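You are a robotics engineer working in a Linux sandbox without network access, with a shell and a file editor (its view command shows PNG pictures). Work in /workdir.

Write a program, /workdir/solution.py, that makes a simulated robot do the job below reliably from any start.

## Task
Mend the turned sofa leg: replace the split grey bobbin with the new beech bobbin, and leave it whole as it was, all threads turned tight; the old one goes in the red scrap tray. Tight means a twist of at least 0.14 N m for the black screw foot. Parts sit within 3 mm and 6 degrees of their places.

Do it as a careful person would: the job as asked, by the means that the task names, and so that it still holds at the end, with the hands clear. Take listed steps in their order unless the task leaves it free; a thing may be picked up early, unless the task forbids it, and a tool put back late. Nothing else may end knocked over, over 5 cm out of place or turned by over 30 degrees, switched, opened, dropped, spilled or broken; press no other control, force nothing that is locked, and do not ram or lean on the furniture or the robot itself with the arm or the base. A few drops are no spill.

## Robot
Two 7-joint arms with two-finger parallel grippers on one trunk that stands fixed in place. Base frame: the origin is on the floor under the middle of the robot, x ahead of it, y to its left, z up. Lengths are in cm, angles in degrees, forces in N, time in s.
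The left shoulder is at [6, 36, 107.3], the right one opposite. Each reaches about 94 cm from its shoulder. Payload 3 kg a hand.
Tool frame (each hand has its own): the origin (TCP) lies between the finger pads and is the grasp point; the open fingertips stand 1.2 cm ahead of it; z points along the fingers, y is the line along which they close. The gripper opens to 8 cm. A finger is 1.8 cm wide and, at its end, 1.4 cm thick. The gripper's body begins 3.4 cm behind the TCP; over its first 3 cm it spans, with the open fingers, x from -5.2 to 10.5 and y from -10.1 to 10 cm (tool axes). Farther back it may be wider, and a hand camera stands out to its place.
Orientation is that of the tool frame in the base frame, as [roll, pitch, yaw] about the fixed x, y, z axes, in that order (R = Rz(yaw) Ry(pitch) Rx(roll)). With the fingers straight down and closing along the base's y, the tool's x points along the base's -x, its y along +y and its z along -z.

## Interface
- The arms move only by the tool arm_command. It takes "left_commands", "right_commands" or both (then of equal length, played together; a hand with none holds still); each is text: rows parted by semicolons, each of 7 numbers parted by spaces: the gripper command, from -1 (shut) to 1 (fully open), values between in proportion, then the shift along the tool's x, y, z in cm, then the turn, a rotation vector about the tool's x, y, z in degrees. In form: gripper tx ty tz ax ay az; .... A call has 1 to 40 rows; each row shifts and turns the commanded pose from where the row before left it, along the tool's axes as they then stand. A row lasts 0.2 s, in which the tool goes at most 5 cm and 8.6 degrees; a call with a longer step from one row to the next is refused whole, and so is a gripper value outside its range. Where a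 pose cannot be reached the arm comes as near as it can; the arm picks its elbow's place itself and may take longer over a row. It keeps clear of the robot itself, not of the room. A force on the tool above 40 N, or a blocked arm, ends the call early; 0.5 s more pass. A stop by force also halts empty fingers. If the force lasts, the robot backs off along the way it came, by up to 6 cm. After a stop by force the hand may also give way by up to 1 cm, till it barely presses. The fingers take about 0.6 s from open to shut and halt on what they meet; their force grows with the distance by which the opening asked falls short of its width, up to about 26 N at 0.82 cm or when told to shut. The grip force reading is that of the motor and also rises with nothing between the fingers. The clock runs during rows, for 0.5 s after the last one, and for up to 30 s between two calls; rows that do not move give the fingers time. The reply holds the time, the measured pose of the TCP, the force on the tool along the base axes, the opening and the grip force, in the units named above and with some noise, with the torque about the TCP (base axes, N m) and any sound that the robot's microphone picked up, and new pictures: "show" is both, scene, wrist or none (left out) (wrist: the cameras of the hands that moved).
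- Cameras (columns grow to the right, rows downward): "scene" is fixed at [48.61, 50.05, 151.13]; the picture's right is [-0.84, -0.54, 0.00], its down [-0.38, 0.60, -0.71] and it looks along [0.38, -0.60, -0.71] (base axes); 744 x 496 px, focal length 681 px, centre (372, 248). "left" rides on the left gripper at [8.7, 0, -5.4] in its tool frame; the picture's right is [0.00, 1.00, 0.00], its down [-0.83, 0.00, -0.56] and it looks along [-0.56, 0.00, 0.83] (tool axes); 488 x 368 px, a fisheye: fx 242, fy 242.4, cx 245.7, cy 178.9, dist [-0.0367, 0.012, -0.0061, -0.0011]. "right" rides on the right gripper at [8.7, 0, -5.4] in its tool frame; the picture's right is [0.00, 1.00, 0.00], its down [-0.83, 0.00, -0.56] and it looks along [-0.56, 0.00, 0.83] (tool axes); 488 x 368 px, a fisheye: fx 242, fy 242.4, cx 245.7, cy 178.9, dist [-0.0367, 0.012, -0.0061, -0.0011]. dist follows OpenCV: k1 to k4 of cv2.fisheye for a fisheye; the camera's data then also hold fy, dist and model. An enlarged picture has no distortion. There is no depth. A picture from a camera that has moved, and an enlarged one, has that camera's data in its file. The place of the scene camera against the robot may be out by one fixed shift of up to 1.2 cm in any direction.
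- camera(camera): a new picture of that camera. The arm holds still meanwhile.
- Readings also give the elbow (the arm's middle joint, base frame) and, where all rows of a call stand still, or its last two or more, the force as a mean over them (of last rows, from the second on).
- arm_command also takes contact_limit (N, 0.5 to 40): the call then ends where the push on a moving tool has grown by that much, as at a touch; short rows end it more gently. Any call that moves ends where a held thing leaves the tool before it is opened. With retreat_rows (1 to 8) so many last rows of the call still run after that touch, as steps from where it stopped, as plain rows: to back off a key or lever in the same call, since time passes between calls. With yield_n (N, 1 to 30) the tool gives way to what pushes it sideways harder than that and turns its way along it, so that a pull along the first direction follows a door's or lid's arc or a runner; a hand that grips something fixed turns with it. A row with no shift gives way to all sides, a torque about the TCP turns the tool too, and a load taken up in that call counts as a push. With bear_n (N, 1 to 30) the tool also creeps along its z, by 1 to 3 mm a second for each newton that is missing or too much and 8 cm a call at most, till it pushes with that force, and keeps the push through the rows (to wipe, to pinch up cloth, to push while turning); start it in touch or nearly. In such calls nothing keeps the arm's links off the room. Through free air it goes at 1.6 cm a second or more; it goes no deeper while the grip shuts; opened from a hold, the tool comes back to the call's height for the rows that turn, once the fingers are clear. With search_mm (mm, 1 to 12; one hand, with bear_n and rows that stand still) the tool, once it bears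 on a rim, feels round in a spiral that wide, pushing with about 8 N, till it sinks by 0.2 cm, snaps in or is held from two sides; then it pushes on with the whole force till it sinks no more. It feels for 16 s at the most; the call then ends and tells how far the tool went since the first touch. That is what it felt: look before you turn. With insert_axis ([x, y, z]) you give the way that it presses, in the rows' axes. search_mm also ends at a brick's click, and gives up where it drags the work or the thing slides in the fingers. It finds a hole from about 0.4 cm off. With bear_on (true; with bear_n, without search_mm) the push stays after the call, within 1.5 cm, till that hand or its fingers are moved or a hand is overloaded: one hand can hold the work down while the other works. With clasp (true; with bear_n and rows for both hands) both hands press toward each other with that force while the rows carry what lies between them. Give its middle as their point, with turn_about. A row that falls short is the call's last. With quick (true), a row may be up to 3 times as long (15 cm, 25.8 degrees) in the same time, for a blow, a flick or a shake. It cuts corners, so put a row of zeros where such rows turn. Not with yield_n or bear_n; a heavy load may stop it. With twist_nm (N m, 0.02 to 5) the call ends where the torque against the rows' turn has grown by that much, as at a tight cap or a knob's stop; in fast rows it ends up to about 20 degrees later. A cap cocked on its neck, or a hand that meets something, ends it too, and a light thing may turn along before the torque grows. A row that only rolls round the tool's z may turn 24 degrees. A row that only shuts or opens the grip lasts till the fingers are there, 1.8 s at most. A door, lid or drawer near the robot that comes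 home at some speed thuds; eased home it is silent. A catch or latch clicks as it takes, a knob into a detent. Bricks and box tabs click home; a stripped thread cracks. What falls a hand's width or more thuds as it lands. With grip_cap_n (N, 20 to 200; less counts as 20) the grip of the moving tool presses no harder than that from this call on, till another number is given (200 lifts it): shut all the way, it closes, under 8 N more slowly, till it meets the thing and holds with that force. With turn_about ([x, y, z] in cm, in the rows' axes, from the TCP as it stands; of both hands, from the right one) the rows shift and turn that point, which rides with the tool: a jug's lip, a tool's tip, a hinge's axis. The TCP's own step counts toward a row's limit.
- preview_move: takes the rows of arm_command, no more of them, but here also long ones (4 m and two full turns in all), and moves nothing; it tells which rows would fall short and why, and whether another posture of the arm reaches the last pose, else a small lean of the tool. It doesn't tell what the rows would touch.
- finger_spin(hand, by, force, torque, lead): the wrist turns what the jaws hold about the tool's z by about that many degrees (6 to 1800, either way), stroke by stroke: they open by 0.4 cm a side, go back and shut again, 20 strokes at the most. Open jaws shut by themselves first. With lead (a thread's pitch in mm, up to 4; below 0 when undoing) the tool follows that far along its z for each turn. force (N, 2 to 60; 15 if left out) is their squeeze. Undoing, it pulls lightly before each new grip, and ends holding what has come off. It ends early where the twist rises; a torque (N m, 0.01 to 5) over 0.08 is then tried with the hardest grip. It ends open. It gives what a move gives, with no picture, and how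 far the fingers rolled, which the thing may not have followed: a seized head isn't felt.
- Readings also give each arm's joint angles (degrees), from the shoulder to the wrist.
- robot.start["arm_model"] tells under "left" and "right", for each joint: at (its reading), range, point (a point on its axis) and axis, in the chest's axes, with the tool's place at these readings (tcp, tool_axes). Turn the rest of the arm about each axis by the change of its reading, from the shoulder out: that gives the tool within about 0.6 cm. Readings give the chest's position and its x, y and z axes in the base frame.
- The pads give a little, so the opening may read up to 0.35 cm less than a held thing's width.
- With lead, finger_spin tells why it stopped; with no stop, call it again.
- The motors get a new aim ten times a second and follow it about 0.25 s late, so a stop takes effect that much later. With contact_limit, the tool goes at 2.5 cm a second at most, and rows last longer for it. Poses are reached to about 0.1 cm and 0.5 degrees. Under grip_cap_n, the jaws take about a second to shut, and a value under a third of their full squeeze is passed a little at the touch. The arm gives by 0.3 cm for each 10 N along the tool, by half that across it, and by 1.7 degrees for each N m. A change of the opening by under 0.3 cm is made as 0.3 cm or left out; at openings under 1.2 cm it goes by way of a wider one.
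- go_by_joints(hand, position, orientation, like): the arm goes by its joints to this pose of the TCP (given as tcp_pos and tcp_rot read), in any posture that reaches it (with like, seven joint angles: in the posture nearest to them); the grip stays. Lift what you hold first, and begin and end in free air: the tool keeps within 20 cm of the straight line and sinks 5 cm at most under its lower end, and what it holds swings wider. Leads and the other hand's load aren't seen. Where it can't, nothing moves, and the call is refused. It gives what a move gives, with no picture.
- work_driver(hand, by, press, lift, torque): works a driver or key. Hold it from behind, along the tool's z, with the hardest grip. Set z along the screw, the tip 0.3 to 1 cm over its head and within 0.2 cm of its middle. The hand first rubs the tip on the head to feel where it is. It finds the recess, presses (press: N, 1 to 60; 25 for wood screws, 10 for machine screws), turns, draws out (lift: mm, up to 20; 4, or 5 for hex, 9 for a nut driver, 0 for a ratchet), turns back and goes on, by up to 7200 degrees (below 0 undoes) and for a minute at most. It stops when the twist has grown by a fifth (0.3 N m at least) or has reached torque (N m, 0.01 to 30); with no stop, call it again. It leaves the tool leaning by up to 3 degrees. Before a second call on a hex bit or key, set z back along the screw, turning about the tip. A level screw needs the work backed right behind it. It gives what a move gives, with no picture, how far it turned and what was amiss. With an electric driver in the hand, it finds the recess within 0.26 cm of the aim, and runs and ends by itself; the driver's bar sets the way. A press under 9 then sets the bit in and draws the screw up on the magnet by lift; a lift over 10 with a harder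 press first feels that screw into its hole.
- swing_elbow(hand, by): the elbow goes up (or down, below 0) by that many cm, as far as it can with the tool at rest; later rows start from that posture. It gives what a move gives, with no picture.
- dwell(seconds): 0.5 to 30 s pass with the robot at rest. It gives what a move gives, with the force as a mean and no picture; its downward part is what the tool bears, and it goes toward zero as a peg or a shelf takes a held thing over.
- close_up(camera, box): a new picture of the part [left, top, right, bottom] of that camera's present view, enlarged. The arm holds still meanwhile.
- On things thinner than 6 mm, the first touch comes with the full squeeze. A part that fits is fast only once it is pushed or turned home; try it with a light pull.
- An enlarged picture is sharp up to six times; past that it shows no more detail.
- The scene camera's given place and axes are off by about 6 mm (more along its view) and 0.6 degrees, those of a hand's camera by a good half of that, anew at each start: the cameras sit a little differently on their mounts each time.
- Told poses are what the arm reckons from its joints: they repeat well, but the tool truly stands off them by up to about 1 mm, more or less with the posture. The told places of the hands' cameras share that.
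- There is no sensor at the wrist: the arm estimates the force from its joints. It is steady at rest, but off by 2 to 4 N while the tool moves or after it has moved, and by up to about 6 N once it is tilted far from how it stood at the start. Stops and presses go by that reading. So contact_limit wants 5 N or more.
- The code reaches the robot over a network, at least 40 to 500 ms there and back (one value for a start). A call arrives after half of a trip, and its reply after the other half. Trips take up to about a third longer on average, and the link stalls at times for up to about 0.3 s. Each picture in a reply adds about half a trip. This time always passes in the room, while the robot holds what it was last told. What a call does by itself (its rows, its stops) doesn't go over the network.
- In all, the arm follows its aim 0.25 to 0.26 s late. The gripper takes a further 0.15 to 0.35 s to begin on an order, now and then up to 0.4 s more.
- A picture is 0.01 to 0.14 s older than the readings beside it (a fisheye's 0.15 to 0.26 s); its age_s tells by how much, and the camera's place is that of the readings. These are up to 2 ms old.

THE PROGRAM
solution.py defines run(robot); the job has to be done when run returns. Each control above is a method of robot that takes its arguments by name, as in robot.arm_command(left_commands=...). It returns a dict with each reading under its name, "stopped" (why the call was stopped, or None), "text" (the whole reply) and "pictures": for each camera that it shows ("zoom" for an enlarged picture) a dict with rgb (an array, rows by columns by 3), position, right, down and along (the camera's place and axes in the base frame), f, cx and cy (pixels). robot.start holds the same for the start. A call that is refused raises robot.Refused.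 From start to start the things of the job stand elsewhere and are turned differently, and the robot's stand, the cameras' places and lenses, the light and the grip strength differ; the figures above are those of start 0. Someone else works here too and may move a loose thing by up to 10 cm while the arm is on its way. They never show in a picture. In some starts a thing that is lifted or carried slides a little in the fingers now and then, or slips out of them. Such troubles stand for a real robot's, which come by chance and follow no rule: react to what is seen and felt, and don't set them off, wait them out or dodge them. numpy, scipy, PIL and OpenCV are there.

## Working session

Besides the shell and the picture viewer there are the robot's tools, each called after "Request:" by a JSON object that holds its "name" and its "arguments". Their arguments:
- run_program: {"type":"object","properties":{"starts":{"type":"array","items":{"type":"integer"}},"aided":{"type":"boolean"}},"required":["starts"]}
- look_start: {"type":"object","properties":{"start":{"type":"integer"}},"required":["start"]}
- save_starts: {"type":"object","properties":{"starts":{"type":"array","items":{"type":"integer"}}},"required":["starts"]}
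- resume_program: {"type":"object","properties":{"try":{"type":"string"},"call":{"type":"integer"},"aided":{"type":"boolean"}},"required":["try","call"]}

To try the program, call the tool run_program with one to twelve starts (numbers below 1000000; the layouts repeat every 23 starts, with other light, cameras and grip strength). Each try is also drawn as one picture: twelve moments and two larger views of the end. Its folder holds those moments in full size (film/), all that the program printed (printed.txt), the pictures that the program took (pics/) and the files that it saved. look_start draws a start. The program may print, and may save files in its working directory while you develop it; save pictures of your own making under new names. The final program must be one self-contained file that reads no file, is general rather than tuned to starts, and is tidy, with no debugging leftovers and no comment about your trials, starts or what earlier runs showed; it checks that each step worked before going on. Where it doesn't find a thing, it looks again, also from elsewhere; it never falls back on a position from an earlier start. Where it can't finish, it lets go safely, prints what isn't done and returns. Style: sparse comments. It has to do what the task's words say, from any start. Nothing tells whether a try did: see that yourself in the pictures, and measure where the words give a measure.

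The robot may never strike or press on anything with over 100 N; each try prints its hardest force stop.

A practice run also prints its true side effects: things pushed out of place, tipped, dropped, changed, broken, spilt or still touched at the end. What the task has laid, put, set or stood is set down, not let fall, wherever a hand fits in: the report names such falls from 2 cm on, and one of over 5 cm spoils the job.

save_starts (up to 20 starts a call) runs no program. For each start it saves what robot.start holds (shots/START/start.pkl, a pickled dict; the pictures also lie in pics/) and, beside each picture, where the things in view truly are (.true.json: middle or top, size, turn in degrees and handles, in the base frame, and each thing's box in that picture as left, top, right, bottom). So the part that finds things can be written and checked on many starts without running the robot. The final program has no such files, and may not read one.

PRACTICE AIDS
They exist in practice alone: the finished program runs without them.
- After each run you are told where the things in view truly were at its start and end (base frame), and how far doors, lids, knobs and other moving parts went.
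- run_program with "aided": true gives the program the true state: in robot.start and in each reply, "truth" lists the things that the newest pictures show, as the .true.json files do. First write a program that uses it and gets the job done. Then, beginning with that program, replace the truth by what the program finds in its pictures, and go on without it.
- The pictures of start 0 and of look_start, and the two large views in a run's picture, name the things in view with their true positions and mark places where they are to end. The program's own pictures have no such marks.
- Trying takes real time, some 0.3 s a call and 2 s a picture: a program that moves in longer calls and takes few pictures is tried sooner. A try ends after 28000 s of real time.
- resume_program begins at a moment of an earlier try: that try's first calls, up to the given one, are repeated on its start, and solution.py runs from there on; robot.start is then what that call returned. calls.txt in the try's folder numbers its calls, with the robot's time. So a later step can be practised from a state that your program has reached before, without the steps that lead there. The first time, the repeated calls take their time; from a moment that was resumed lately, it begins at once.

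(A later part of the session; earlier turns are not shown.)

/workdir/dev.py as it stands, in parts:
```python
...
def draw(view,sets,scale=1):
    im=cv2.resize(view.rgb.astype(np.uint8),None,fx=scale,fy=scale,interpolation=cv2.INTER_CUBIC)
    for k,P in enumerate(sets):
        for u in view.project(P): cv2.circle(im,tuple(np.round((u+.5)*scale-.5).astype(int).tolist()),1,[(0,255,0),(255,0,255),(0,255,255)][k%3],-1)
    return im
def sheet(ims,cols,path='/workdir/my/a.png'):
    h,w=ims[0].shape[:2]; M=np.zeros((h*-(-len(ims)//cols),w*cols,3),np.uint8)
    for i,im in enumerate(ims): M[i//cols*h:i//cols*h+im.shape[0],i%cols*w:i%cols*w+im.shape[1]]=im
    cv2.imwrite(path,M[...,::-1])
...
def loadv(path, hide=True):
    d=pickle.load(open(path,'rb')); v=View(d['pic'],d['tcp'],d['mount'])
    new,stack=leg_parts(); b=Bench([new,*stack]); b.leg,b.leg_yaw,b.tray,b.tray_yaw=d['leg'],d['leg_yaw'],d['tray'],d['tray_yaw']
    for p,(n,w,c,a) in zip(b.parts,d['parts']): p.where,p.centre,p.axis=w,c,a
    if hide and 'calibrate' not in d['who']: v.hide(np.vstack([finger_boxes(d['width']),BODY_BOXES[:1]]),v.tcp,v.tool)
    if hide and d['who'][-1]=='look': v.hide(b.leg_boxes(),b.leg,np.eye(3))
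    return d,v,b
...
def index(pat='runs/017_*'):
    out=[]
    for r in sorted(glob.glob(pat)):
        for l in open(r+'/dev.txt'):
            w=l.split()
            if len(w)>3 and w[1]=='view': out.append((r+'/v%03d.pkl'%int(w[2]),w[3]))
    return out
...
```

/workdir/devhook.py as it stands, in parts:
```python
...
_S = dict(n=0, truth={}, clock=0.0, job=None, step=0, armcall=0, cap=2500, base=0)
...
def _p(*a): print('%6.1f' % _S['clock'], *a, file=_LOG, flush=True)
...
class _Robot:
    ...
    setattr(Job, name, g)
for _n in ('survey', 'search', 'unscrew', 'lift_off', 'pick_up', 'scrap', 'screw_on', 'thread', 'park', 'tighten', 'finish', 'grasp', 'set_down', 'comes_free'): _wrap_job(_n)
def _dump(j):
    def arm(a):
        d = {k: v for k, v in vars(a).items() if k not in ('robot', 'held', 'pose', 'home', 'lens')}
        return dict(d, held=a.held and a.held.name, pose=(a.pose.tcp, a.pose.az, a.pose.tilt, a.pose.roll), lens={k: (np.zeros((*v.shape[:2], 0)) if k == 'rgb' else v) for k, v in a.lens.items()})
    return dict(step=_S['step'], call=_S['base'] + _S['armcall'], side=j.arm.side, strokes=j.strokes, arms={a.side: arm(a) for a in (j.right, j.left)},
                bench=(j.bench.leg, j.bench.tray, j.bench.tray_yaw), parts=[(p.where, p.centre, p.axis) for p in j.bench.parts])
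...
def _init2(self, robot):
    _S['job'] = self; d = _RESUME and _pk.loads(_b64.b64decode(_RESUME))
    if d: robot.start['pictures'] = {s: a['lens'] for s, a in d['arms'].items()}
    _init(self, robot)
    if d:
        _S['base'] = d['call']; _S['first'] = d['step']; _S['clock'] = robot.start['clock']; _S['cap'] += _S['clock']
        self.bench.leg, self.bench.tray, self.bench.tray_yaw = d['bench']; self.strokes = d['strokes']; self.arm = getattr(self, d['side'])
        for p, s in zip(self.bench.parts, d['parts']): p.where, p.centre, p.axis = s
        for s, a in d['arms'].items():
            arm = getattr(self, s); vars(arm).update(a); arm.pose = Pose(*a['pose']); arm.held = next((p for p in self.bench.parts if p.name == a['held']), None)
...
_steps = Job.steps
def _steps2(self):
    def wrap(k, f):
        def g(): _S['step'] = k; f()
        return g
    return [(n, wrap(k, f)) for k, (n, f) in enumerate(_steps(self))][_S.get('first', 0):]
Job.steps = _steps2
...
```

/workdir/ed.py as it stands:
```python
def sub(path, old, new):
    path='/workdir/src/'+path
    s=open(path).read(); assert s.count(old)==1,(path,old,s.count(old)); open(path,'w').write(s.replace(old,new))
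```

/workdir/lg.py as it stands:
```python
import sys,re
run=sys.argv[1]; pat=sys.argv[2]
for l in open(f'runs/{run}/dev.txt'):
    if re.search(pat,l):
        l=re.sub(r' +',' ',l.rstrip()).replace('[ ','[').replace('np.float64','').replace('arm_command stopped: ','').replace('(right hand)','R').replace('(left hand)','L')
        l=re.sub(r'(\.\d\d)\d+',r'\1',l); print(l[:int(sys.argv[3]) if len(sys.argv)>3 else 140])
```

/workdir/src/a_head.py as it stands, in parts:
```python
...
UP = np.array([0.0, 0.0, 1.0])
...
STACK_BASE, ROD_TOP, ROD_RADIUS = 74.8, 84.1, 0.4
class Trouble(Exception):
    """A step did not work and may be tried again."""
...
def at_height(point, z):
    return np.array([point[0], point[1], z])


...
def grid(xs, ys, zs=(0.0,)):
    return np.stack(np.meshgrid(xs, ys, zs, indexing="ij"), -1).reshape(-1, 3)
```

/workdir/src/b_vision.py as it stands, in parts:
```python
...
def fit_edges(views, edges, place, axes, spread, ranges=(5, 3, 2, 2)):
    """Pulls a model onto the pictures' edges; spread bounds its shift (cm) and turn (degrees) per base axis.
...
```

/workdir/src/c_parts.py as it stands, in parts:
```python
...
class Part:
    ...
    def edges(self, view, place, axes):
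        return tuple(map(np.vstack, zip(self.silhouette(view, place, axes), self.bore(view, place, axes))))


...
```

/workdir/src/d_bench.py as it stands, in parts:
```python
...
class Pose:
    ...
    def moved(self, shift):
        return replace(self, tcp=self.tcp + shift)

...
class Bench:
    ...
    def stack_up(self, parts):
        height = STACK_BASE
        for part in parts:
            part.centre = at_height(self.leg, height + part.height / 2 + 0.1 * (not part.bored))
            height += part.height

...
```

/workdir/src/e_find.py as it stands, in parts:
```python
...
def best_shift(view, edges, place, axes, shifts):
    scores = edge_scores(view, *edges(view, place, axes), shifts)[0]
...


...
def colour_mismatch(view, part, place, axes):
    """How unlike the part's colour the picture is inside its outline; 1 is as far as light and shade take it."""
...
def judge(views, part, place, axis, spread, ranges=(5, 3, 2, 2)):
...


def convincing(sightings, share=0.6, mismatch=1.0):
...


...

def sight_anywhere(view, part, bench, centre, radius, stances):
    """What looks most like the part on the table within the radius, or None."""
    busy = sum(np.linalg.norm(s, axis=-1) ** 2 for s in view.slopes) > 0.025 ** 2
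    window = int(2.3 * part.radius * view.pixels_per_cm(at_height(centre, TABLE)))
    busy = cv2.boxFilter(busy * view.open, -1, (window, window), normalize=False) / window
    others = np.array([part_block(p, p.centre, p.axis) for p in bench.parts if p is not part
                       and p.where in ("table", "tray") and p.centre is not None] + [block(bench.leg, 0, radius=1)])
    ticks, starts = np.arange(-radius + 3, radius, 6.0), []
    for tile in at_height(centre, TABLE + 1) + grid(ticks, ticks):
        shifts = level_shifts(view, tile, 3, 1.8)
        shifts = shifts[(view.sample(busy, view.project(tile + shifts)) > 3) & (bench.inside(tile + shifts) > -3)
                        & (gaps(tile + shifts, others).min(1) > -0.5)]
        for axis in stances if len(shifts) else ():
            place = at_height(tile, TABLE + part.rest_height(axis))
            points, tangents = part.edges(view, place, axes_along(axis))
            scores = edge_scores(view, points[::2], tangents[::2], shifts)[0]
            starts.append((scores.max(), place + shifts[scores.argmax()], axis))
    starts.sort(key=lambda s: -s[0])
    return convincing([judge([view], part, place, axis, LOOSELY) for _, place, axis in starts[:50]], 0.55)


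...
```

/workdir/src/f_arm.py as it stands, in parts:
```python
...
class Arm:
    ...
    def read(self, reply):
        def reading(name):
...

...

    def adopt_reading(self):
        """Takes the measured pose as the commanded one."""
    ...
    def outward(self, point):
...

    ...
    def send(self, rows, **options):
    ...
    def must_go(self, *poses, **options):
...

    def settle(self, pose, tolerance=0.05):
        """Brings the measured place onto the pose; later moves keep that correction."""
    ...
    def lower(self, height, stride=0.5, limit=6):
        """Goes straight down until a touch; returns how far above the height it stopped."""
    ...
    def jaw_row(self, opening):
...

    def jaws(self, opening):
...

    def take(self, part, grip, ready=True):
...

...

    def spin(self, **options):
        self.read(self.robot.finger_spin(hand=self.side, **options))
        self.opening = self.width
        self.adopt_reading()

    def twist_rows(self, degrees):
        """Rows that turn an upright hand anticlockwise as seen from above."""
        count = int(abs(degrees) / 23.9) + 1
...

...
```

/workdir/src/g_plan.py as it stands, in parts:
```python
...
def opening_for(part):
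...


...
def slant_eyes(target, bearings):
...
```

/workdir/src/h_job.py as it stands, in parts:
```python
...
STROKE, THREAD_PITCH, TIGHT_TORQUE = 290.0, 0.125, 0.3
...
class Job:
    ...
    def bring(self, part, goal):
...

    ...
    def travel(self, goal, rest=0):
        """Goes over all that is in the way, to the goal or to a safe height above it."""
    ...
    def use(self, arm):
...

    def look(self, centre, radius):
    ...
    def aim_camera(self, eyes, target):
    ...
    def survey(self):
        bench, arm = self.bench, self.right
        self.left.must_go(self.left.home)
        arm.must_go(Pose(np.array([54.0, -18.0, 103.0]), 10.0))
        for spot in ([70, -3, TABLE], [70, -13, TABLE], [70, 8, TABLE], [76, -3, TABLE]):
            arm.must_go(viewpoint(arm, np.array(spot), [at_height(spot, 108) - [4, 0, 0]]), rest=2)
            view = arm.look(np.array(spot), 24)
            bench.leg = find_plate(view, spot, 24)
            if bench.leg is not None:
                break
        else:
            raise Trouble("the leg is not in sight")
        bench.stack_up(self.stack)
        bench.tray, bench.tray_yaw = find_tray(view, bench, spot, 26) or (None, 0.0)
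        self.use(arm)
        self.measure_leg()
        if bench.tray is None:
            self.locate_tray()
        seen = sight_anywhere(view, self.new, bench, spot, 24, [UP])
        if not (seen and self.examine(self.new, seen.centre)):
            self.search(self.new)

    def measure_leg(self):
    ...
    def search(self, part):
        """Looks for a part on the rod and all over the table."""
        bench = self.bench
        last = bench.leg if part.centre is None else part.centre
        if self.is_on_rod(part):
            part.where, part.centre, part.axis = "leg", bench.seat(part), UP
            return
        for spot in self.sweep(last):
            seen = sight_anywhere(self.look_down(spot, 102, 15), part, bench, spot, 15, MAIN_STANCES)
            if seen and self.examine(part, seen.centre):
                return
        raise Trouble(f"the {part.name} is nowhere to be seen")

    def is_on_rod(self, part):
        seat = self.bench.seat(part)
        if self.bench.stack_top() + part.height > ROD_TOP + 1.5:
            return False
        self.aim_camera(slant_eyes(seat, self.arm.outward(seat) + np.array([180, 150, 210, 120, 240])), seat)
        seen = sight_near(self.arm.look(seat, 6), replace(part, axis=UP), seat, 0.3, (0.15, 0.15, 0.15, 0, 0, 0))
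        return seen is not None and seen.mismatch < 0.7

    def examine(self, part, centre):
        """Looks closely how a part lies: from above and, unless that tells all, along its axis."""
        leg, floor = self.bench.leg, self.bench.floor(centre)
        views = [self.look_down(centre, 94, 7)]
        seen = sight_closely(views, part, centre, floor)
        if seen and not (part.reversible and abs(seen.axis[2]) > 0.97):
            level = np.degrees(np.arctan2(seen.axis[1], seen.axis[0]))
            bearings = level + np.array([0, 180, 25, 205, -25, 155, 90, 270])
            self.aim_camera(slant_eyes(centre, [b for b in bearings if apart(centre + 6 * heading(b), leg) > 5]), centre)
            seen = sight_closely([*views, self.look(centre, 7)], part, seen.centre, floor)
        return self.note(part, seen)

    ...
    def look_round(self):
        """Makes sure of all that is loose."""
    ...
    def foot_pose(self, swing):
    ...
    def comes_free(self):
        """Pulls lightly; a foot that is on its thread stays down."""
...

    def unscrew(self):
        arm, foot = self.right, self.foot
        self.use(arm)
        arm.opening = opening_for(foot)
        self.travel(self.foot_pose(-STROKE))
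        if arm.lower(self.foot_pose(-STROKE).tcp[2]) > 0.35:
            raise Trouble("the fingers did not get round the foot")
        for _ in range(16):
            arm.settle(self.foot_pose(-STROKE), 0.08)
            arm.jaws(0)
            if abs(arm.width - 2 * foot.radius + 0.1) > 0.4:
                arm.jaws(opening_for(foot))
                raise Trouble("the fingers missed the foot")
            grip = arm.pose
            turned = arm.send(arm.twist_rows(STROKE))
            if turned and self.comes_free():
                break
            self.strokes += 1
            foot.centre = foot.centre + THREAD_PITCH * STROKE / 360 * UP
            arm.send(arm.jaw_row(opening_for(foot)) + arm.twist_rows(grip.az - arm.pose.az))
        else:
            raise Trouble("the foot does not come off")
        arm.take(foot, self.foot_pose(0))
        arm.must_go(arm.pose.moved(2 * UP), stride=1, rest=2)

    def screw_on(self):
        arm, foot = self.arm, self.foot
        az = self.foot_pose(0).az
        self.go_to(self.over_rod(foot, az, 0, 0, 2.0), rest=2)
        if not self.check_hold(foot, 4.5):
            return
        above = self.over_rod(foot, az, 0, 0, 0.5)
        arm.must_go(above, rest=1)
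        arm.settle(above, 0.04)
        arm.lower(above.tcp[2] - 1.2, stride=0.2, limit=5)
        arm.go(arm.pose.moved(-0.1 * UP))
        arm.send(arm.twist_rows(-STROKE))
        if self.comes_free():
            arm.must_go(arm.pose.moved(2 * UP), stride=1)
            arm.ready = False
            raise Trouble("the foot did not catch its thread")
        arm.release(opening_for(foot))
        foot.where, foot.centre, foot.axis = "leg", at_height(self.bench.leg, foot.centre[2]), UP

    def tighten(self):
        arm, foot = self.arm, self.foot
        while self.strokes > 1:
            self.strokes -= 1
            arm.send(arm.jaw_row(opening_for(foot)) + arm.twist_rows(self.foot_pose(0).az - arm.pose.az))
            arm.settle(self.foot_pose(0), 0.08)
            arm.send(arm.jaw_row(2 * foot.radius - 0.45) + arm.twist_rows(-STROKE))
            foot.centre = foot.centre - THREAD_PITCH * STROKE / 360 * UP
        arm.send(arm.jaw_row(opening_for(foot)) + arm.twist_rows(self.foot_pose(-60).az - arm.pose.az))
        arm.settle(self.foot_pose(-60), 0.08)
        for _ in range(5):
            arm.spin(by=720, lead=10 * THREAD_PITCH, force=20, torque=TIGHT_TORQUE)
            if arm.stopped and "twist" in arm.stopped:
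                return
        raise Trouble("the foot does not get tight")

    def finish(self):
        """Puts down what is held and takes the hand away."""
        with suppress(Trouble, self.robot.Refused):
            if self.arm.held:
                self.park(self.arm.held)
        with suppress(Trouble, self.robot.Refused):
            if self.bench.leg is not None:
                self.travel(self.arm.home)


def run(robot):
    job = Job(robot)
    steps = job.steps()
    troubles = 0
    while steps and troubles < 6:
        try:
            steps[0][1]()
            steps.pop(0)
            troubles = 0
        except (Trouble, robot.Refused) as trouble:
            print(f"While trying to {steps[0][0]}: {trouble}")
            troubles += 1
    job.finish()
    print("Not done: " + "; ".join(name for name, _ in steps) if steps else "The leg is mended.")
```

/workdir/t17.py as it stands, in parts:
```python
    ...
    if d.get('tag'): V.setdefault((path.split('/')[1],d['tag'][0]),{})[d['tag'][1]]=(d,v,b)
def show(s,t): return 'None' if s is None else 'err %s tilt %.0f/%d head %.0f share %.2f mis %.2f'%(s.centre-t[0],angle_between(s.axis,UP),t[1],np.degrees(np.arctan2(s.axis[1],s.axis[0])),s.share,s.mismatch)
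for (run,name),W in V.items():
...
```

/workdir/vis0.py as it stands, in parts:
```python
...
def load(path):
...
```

```bash
cd /workdir; cat > /tmp/e.py <<'E'
import sys; sys.path.insert(0,'/workdir')
from ed import sub
sub('e_find.py','''def sight_anywhere(''','''def sight_on_axis(view, part, centre, span):
    """The upright part, within a span above or below a place, or None."""
    place = best_shift(view, part.edges, centre, np.eye(3), grid([0], [0], np.arange(-span, span, 0.04)))[1]
    return convincing([judge([view], part, place, UP, (0.1, 0.1, 0.15, 0, 0, 0))])


def sight_anywhere(''')
sub('h_job.py','''        if self.is_on_rod(part):
            part.where, part.centre, part.axis = "leg", bench.seat(part), UP
            return
''','''        height = self.height_on_rod(part, bench.seat(part))
        if height is not None:
            part.where, part.axis = "leg", UP
            part.centre = bench.seat(part) if part.bored else at_height(bench.leg, height)
            return
''')
s=open('/workdir/src/h_job.py').read()
a=s.index('    def is_on_rod'); b=s.index('    def examine')
s=s[:a]+'''    def height_on_rod(self, part, seat):
        """The height of the part's middle if it is on the rod at about that seat, else None."""
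        if seat[2] > ROD_TOP + 1:
            return None
        self.aim_camera(slant_eyes(seat, self.arm.outward(seat) + np.array([180, 150, 210, 120, 240])), seat)
        seen = sight_on_axis(self.arm.look(seat, 6), part, seat, 0.3 if part.bored else 0.9)
        return seen and seen.centre[2]

'''+s[b:]
a=s.index('    def unscrew'); b=s.index('    def screw_on')
s=s[:a]+'''    def reach_foot(self, swing):
        """Brings the open hand round the foot on the rod."""
        arm, pose, opening = self.right, self.foot_pose(swing), opening_for(self.foot)
        self.use(arm)
        if np.linalg.norm(arm.tcp - pose.tcp) < 1:
            arm.send(arm.jaw_row(opening) + arm.twist_rows(pose.az - arm.pose.az))
        else:
            arm.opening = opening
            self.travel(pose)
            if arm.lower(pose.tcp[2]) > 0.35:
                raise Trouble("the fingers did not get round the foot")
        arm.settle(pose, 0.08)

    def unscrew(self):
        arm, foot = self.right, self.foot
        for _ in range(16):
            self.reach_foot(-STROKE)
            arm.jaws(0)
            if abs(arm.width - 2 * foot.radius + 0.1) > 0.4:
                arm.jaws(opening_for(foot))
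                foot.where = "lost"
                raise Trouble("the fingers missed the foot")
            if arm.send(arm.twist_rows(STROKE)) and self.comes_free():
                arm.take(foot, self.foot_pose(0))
                arm.must_go(arm.pose.moved(2 * UP), stride=1, rest=2)
                return
            self.count_stroke(1)
        raise Trouble("the foot does not come off")

    def count_stroke(self, way):
        self.strokes += way
        self.foot.centre = self.foot.centre + way * THREAD_PITCH * STROKE / 360 * UP

'''+s[b:]
a=s.index('    def tighten'); b=s.index('    def finish')
s=s[:a]+'''    def tighten(self):
        """Runs the foot down by nearly as many strokes as it came up, then turns it to the torque."""
        arm, foot = self.right, self.foot
        self.bring(foot, "leg")
        while self.strokes > 1:
            self.reach_foot(0)
            arm.send(arm.jaw_row(2 * foot.radius - 0.45) + arm.twist_rows(-STROKE))
            self.count_stroke(-1)
        self.reach_foot(-60)
        tight = any(arm.spin(by=720, lead=10 * THREAD_PITCH, force=20, torque=TIGHT_TORQUE) for _ in range(4))
        self.bench.stack_up([self.new, *self.stack[1:]])
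        height = self.height_on_rod(foot, foot.centre)
        if not tight or (height and height > foot.centre[2] + 0.35):
            foot.centre, self.strokes = at_height(foot.centre, height or foot.centre[2]), 0
            self.unscrew()
            self.strokes = 0
            raise Trouble("the foot did not come down tight")

'''+s[b:]
a=s.index('def run(robot)')
s=s[:a]+'''def run(robot):
    job = Job(robot)
    steps, troubles = job.steps(), 0
    while steps and troubles < 6:
        name, action = steps[0]
        try:
            if troubles in (2, 4) and action != job.survey:
                job.look_round()
            action()
            steps, troubles = steps[1:], 0
        except (Trouble, robot.Refused) as trouble:
            print(f"While trying to {name}: {trouble}")
            troubles += 1
    job.finish()
    print("Not done: " + "; ".join(name for name, _ in steps) if steps else "The leg is mended.")
'''
s=s.replace('''            foot.centre, self.strokes = at_height(foot.centre, height or foot.centre[2]), 0
''','''            foot.centre = at_height(foot.centre, height or foot.centre[2])
''')
open('/workdir/src/h_job.py','w').write(s)
sub('f_arm.py','''    def spin(self, **options):
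        self.read(self.robot.finger_spin(hand=self.side, **options))
        self.opening = self.width
        self.adopt_reading()
''','''    def spin(self, **options):
        """Turns what lies between the jaws; True if the twist rose to the torque."""
        self.read(self.robot.finger_spin(hand=self.side, **options))
        self.opening = self.width
        self.adopt_reading()
        return "twist" in (self.stopped or "")
''')
E
python3 /tmp/e.py; grep -h 'finger_spin stopped' runs/0*/dev.txt | sed 's/.*stopped: //; s/\[.*//' | sort | uniq -c; python3 - <<'E'
s=open('/workdir/devhook.py').read()
s=s.replace("return [(n, wrap(k, f)) for k, (n, f) in enumerate(_steps(self))][_S.get('first', 0):]","""out = [(n, wrap(k, f)) for k, (n, f) in enumerate(_steps(self))]; self.survey = out[0][1]
    return out[_S.get('first', 0):]""")
s=s.replace("'finish', 'grasp',","'finish', 'look_round', 'grasp',")
open('/workdir/devhook.py','w').write(s)
E
cat > sc6.py <<'E'
_bring = Job.bring
def _bring2(self, part, goal):
    was = part.where
    _bring(self, part, goal)
    if was == goal or not part.bored and goal == 'leg': return
    if goal == 'leg':
        seat = part.centre; _S['tag'] = ('pos', part.name)
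        _p('SC POS', part.name, self.height_on_rod(part, seat), seat[2])
    else:
        _S['tag'] = ('neg', part.name)
        _p('SC NEG', part.name, self.height_on_rod(part, self.bench.seat(part)))
    _S['tag'] = None
Job.bring = _bring2
E
./build.sh devhook.py sc6.py
```

```text
      2  wrist rose to the torque asked for 
      7 the twist at the wrist rose to the torque asked fo 
1512 solution.py
```

Request:
{"name": "run_program", "arguments": {"starts": [46,55], "aided": true}}

```text
start 46: the program ran to its end; ended at 543 s after 266 calls; force stops 0; side effects: none; picture: runs/031_start46/film.png
truly, at the start (base frame, cm): new beech bobbin middle [63.3, -0.6, 74.2], turned -139.0 degrees; dark leg collar middle [76.5, 1.5, 77.8], turned -90.0 degrees; grey leg baluster middle [76.5, 1.5, 79.6], turned -90.0 degrees; white leg bead middle [76.5, 1.5, 81.5], turned -90.0 degrees; brass leg ferrule middle [76.5, 1.5, 82.6], turned -90.0 degrees; black screw foot middle [76.5, 1.5, 84.1], turned -90.0 degrees; split grey bobbin middle [76.5, 1.5, 76.0], turned -90.0 degrees; scrap tray top [78.4, -13.1, 73.4], turned -85.0 degrees; green velvet swatch middle [64.0, 28.8, 74.4], turned -90.0 degrees; teal corduroy swatch middle [62.0, 36.4, 74.4], turned -90.0 degrees; ribbed card rest middle [72.0, 32.6, 73.6], turned -90.0 degrees; red canvas swatch middle [78.0, 28.8, 74.4], turned -90.0 degrees; brass post cap middle [60.0, 42.8, 73.6], turned -90.0 degrees; blue twill swatch middle [78.2, 36.4, 74.4], turned -90.0 degrees; red scrap tray middle [78.4, -13.1, 74.4], turned -85.0 degrees; brass post cap middle [60.0, 47.6, 73.6], turned -90.0 degrees
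truly, at the end (base frame, cm): new beech bobbin middle [76.5, 1.5, 76.0], turned -143.0 degrees; dark leg collar middle [76.5, 1.5, 77.8], turned -82.0 degrees; grey leg baluster middle [76.5, 1.5, 79.6], turned -118.0 degrees; white leg bead middle [76.5, 1.5, 81.5], turned -88.0 degrees; brass leg ferrule middle [76.5, 1.5, 82.6], turned -90.0 degrees; black screw foot middle [76.5, 1.5, 84.1], turned 74.0 degrees; split grey bobbin middle [78.4, -13.2, 74.6], turned -160.0 degrees; scrap tray top [78.4, -13.1, 73.4], turned -85.0 degrees; brass post cap middle [60.0, 42.8, 73.6], turned -90.0 degrees; teal corduroy swatch middle [62.0, 36.4, 74.4], turned -90.0 degrees; brass post cap middle [60.0, 47.6, 73.6], turned -90.0 degrees; green velvet swatch middle [64.0, 28.8, 74.4], turned -90.0 degrees; pink linen swatch middle [63.3, 54.0, 74.4], turned -90.0 degrees
The leg is mended.
clock 542.6

start 55: the program ran to its end; ended at 613 s after 291 calls; force stops 0; side effects: none; picture: runs/031_start55/film.png
truly, at the start (base frame, cm): new beech bobbin middle [81.5, 11.6, 74.2], turned 159.0 degrees; dark leg collar middle [76.5, 1.5, 77.8], turned -90.0 degrees; grey leg baluster middle [76.5, 1.5, 79.6], turned -90.0 degrees; white leg bead middle [76.5, 1.5, 81.5], turned -90.0 degrees; brass leg ferrule middle [76.5, 1.5, 82.6], turned -90.0 degrees; black screw foot middle [76.5, 1.5, 84.1], turned -90.0 degrees; split grey bobbin middle [76.5, 1.5, 76.0], turned -90.0 degrees; scrap tray top [75.2, -12.1, 73.4], turned -106.0 degrees; red scrap tray middle [75.2, -12.1, 74.4], turned -106.0 degrees; green velvet swatch middle [64.0, 28.8, 74.4], turned -90.0 degrees; teal corduroy swatch middle [62.0, 36.4, 74.4], turned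 -90.0 degrees
truly, at the end (base frame, cm): new beech bobbin middle [76.5, 1.5, 76.0], turned 71.0 degrees; dark leg collar middle [76.5, 1.5, 77.8], turned -82.0 degrees; grey leg baluster middle [76.5, 1.5, 79.6], turned -91.0 degrees; white leg bead middle [76.5, 1.5, 81.5], turned -89.0 degrees; brass leg ferrule middle [76.5, 1.5, 82.6], turned -89.0 degrees; black screw foot middle [76.5, 1.5, 84.1], turned 76.0 degrees; split grey bobbin middle [75.1, -12.2, 74.6], turned -86.0 degrees; scrap tray top [75.2, -12.1, 73.4], turned -106.0 degrees; brass post cap middle [60.0, 42.8, 73.6], turned -90.0 degrees; teal corduroy swatch middle [62.0, 36.4, 74.4], turned -90.0 degrees; brass post cap middle [60.0, 47.6, 73.6], turned -90.0 degrees; green velvet swatch middle [64.0, 28.8, 74.4], turned -90.0 degrees; pink linen swatch middle [63.3, 54.0, 74.4], turned -90.0 degrees
The leg is mended.
clock 613.1
```

```bash
cd /workdir; for r in 031_start46 031_start55; do python3 lg.py $r 'SC |TROUBLE|sight_on_axis|stopped|heard|sound' 130 | cut -c1-130; done
```

```text
 146.8 sight_on_axis foot None true [67.9 9.5 73.9] tilt 0 0.0s
 146.8 SC NEG foot None
 167.1 sight_on_axis ferrule None true [75.5 12.5 73.5] tilt 0 0.0s
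 167.1 SC NEG ferrule None
 186.5 sight_on_axis bead None true [66.6 -10. 73.6] tilt 0 0.0s
 186.5 SC NEG bead None
 200.5 call 97 R: the force on the tool changed by as much as [60.45, 7.84, 74.78]
 206.7 sight_on_axis baluster None true [60.5 7.9 74.3] tilt 0 0.0s
 206.7 SC NEG baluster None
 229.2 sight_on_axis collar None true [65. 16.9 73.5] tilt 0 0.0s
 229.2 SC NEG collar None
 266.2 sight_on_axis split bobbin None true [78.4 -13.2 74.6] tilt 0 0.0s
 266.2 SC NEG split bobbin None
 304.8 sight_on_axis new bobbin [76.43 1.51 76.07] ax[0. 0. 1.] share 0.76 mis 0.19 err [-0.07 0.01 0.07] tilt 0 0.0s
 304.8 SC POS new bobbin 76.06 76.05
 333.7 sight_on_axis collar [76.53 1.54 77.73] ax[0. 0. 1.] share 0.83 mis 0.21 err [0.03 0.04 -0.07] tilt 0 0.0s
 333.7 SC POS collar 77.73 77.8
 363.2 sight_on_axis baluster [76.45 1.52 79.57] ax[0. 0. 1.] share 0.70 mis 0.50 err [-0.05 -0.08 -0.03] tilt 0 0.0s
 363.2 SC POS baluster 79.56 79.6
 390.1 sight_on_axis bead [76.48 1.45 81.5 ] ax[0. 0. 1.] share 0.80 mis 0.16 err [-0.02 -0.05 -0. ] tilt 0 0.0s
 390.1 SC POS bead 81.49 81.49
 416.4 sight_on_axis ferrule [76.52 1.57 82.46] ax[0. 0. 1.] share 0.78 mis 0.09 err [0.02 0.07 -0.14] tilt 0 0.0s
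 416.4 SC POS ferrule 82.45 82.6
 435.8 call 235 R: the force on the tool changed by as much as [76.49, 1.43, 85.28]
 438.3 call 237 R: the force on the tool changed by as much as [76.49, 1.43, 85.28]
 531.0 call 263 finger_spin stopped: wrist rose to the torque asked for [76.53, 1.45, 84.57]
 537.4 sight_on_axis foot [76.53 1.49 84.04] ax[0. 0. 1.] share 1.00 mis 0.29 err [0.03 -0.01 -0.06] tilt 0 0.0s
 140.2 call 65 R: the force on the tool changed by as much as [66.45, 1.99, 74.54]
 146.3 sight_on_axis foot None true [66.5 1.9 73.9] tilt 0 0.0s
 146.3 SC NEG foot None
 165.3 sight_on_axis ferrule None true [68.1 9.5 73.5] tilt 0 0.0s
 165.3 SC NEG ferrule None
 185.0 sight_on_axis bead None true [64.9 -5.4 73.6] tilt 0 0.0s
 185.0 SC NEG bead None
 206.5 sight_on_axis baluster None true [72.5 15.5 74.3] tilt 0 0.0s
 206.5 SC NEG baluster None
 226.6 sight_on_axis collar None true [60.6 11. 73.5] tilt 0 0.0s
 226.6 SC NEG collar None
 262.3 sight_on_axis split bobbin None true [75.1 -12.2 74.6] tilt 0 0.0s
 262.3 SC NEG split bobbin None
 349.2 sight_on_axis new bobbin [76.41 1.54 76.15] ax[0. 0. 1.] share 0.75 mis 0.11 err [-0.09 0.04 0.15] tilt 0 0.0s
 349.2 SC POS new bobbin 76.15 76.05
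 388.5 call 183 R: the force on the tool changed by as much as [76.44, 1.3, 85.44]
 391.1 call 185 R: the force on the tool changed by as much as [76.49, 1.35, 85.39]
 398.9 call 186 R: it sank and bears again, or is held from two [76.31, 1.4, 78.78]
 404.4 sight_on_axis collar [76.47 1.44 77.52] ax[0. 0. 1.] share 0.81 mis 0.24 err [-0.03 -0.06 -0.28] tilt 0 0.0s
 404.4 SC POS collar 77.52 77.8
 433.3 sight_on_axis baluster [76.38 1.45 79.43] ax[0. 0. 1.] share 0.63 mis 0.50 err [-0.12 -0.05 -0.17] tilt 0 0.0s
 433.3 SC POS baluster 79.42 79.6
 459.3 sight_on_axis bead [76.4 1.5 81.36] ax[0. 0. 1.] share 0.80 mis 0.14 err [-0.1 0. -0.14] tilt 0 0.0s
 459.3 SC POS bead 81.35 81.49
 484.6 sight_on_axis ferrule [76.49 1.56 82.26] ax[0. 0. 1.] share 0.78 mis 0.19 err [-0.01 0.06 -0.34] tilt 0 0.0s
 484.6 SC POS ferrule 82.26 82.6
 506.4 call 259 R: the force on the tool changed by as much as [76.45, 1.52, 85.24]
 508.8 call 261 R: the force on the tool changed by as much as [76.44, 1.52, 85.24]
 600.6 call 286 finger_spin stopped: wrist rose to the torque asked for [76.48, 1.53, 84.45]
 606.9 sight_on_axis foot [76.49 1.5 83.82] ax[0. 0. 1.] share 1.00 mis 0.21 err [-0.01 -0. -0.28] tilt 0 0.0s
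```

```bash
cd /workdir; cat > t24.py <<'E'
from dev import *
ims=[]
for f in sorted(glob.glob('runs/031_*/v*.pkl')):
    d=pickle.load(open(f,'rb'))
    if not d['tag']: continue
    d,v,b=loadv(f); p=[q for q in b.parts if q.name==d['tag'][1]][0]; c=d['centre']; span=0.3 if p.bored else 0.9
    out=[]
    for e in (p.edges,p.silhouette):
        place=best_shift(v,e,c,np.eye(3),grid([0],[0],np.arange(-span,span,.04)))[1]
        pl,ax,sh=fit_edges([v],e,place,np.eye(3),(0.1,0.1,0.15,0,0,0)); out.append(sh)
    print(f[5:16],d['tag'],np.array(out),'mis %.2f'%colour_mismatch(v,p,pl,ax))
    if p.name=='baluster': ims.append(cv2.resize(draw(v,[p.edges(v,pl,ax)[0]]),(400,400)))
sheet(ims,4)
E
python3 t24.py
```

```text
031_start46 ('neg', 'foot') [0.3 0.3] mis 1.07
031_start46 ('neg', 'ferrule') [0.34 0.3 ] mis 1.20
031_start46 ('neg', 'bead') [0.2  0.26] mis 0.91
031_start46 ('neg', 'baluster') [0.28 0.45] mis 1.50
031_start46 ('neg', 'collar') [0.25 0.19] mis 1.26
031_start46 ('neg', 'split bobbin') [0.15 0.11] mis 0.80
031_start46 ('pos', 'new bobbin') [0.77 0.8 ] mis 0.20
031_start46 ('pos', 'collar') [0.83 0.94] mis 0.20
031_start46 ('pos', 'baluster') [0.72 0.86] mis 0.46
031_start46 ('pos', 'bead') [0.81 0.95] mis 0.17
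031_start46 ('pos', 'ferrule') [0.83 0.9 ] mis 0.09
031_start55 ('neg', 'foot') [0.24 0.24] mis 1.09
031_start55 ('neg', 'ferrule') [0.3  0.33] mis 1.23
031_start55 ('neg', 'bead') [0.19 0.23] mis 0.81
031_start55 ('neg', 'baluster') [0.17 0.25] mis 1.28
031_start55 ('neg', 'collar') [0.24 0.28] mis 1.34
031_start55 ('neg', 'split bobbin') [0.17 0.23] mis 0.74
031_start55 ('pos', 'new bobbin') [0.77 0.85] mis 0.06
031_start55 ('pos', 'collar') [0.85 0.94] mis 0.21
031_start55 ('pos', 'baluster') [0.64 0.86] mis 0.51
031_start55 ('pos', 'bead') [0.78 0.85] mis 0.14
031_start55 ('pos', 'ferrule') [0.8  0.93] mis 0.19
```

View /workdir/my/a.png

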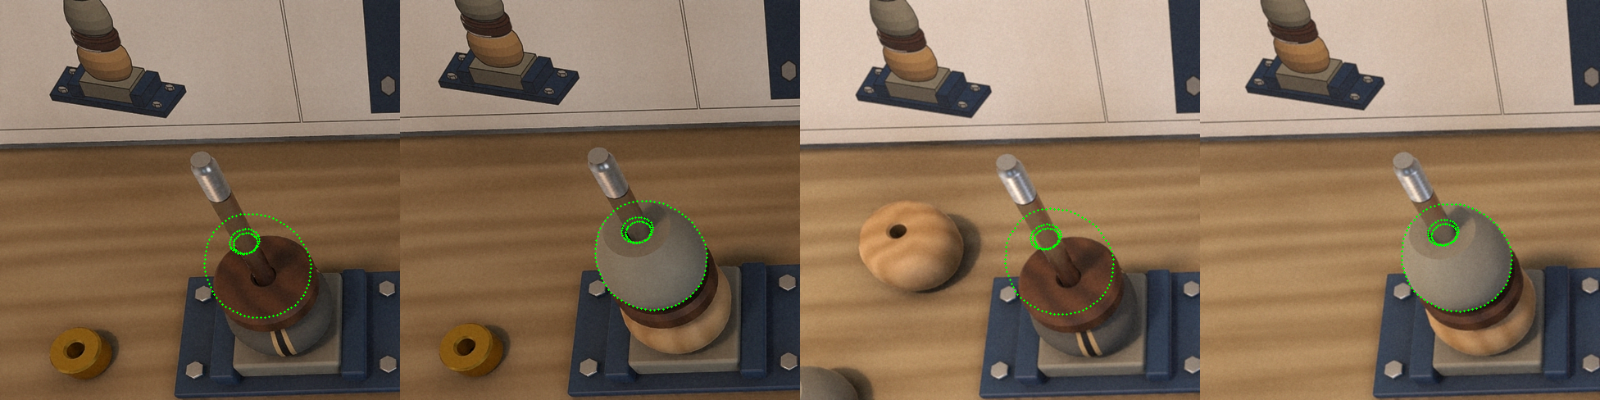

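```bash
cd /workdir; python3 - <<'E'
from ed import sub
sub('e_find.py','(0.1, 0.1, 0.15, 0, 0, 0))])','(0.1, 0.1, 0.15, 0, 0, 0))], 0.5)')
sub('h_job.py','        self.strokes = 0\n\n    def steps','        self.strokes, self.tight_height = 0, None\n\n    def steps')
sub('h_job.py','''        self.measure_leg()
        if bench.tray is None:''','''        self.measure_leg()
        self.tight_height = self.height_on_rod(self.foot, self.foot.centre) or self.foot.centre[2]
        if bench.tray is None:''')
sub('h_job.py','height > foot.centre[2] + 0.35','height > self.tight_height + 0.35')
s=open('devhook.py').read()
s=s.replace("strokes=j.strokes,","strokes=j.strokes, th=j.tight_height,").replace("self.strokes = d['strokes'];","self.strokes = d['strokes']; self.tight_height = d.get('th', 84.1);")
open('devhook.py','w').write(s)
E
cat > ev.py <<'E'
import sys,glob,re
for r in sorted(glob.glob('runs/%s_*'%sys.argv[1])):
    L=open(r+'/dev.txt').readlines(); ev=[]
    for l in L:
        w=l.split()
        if 'TROUBLE' in l and (not ev or ev[-1].split()[0]!=w[0]): ev.append(w[0]+' T:'+' '.join(w[3:])[:60])
        elif w[1] in('search','look_round'): ev.append(w[0]+'s '+' '.join(w[1:3]))
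        elif w[1]=='any_grip': ev.append(w[0]+'s any '+re.sub(r"np.float64|[()',]|(?<=\.\d\d)\d+",'',' '.join(w[2:])))
        elif 'blocked' in l or 'thud' in l or 'sank' in l or 'above 40' in l: ev.append(w[0]+'s '+' '.join(w[6:])[:40])
    print(r[5:],L[-1].split()[0],'|',' | '.join(ev)[:int(sys.argv[2]) if len(sys.argv)>2 else 500])
E
./build.sh devhook.py
```

```text
1500 solution.py
```

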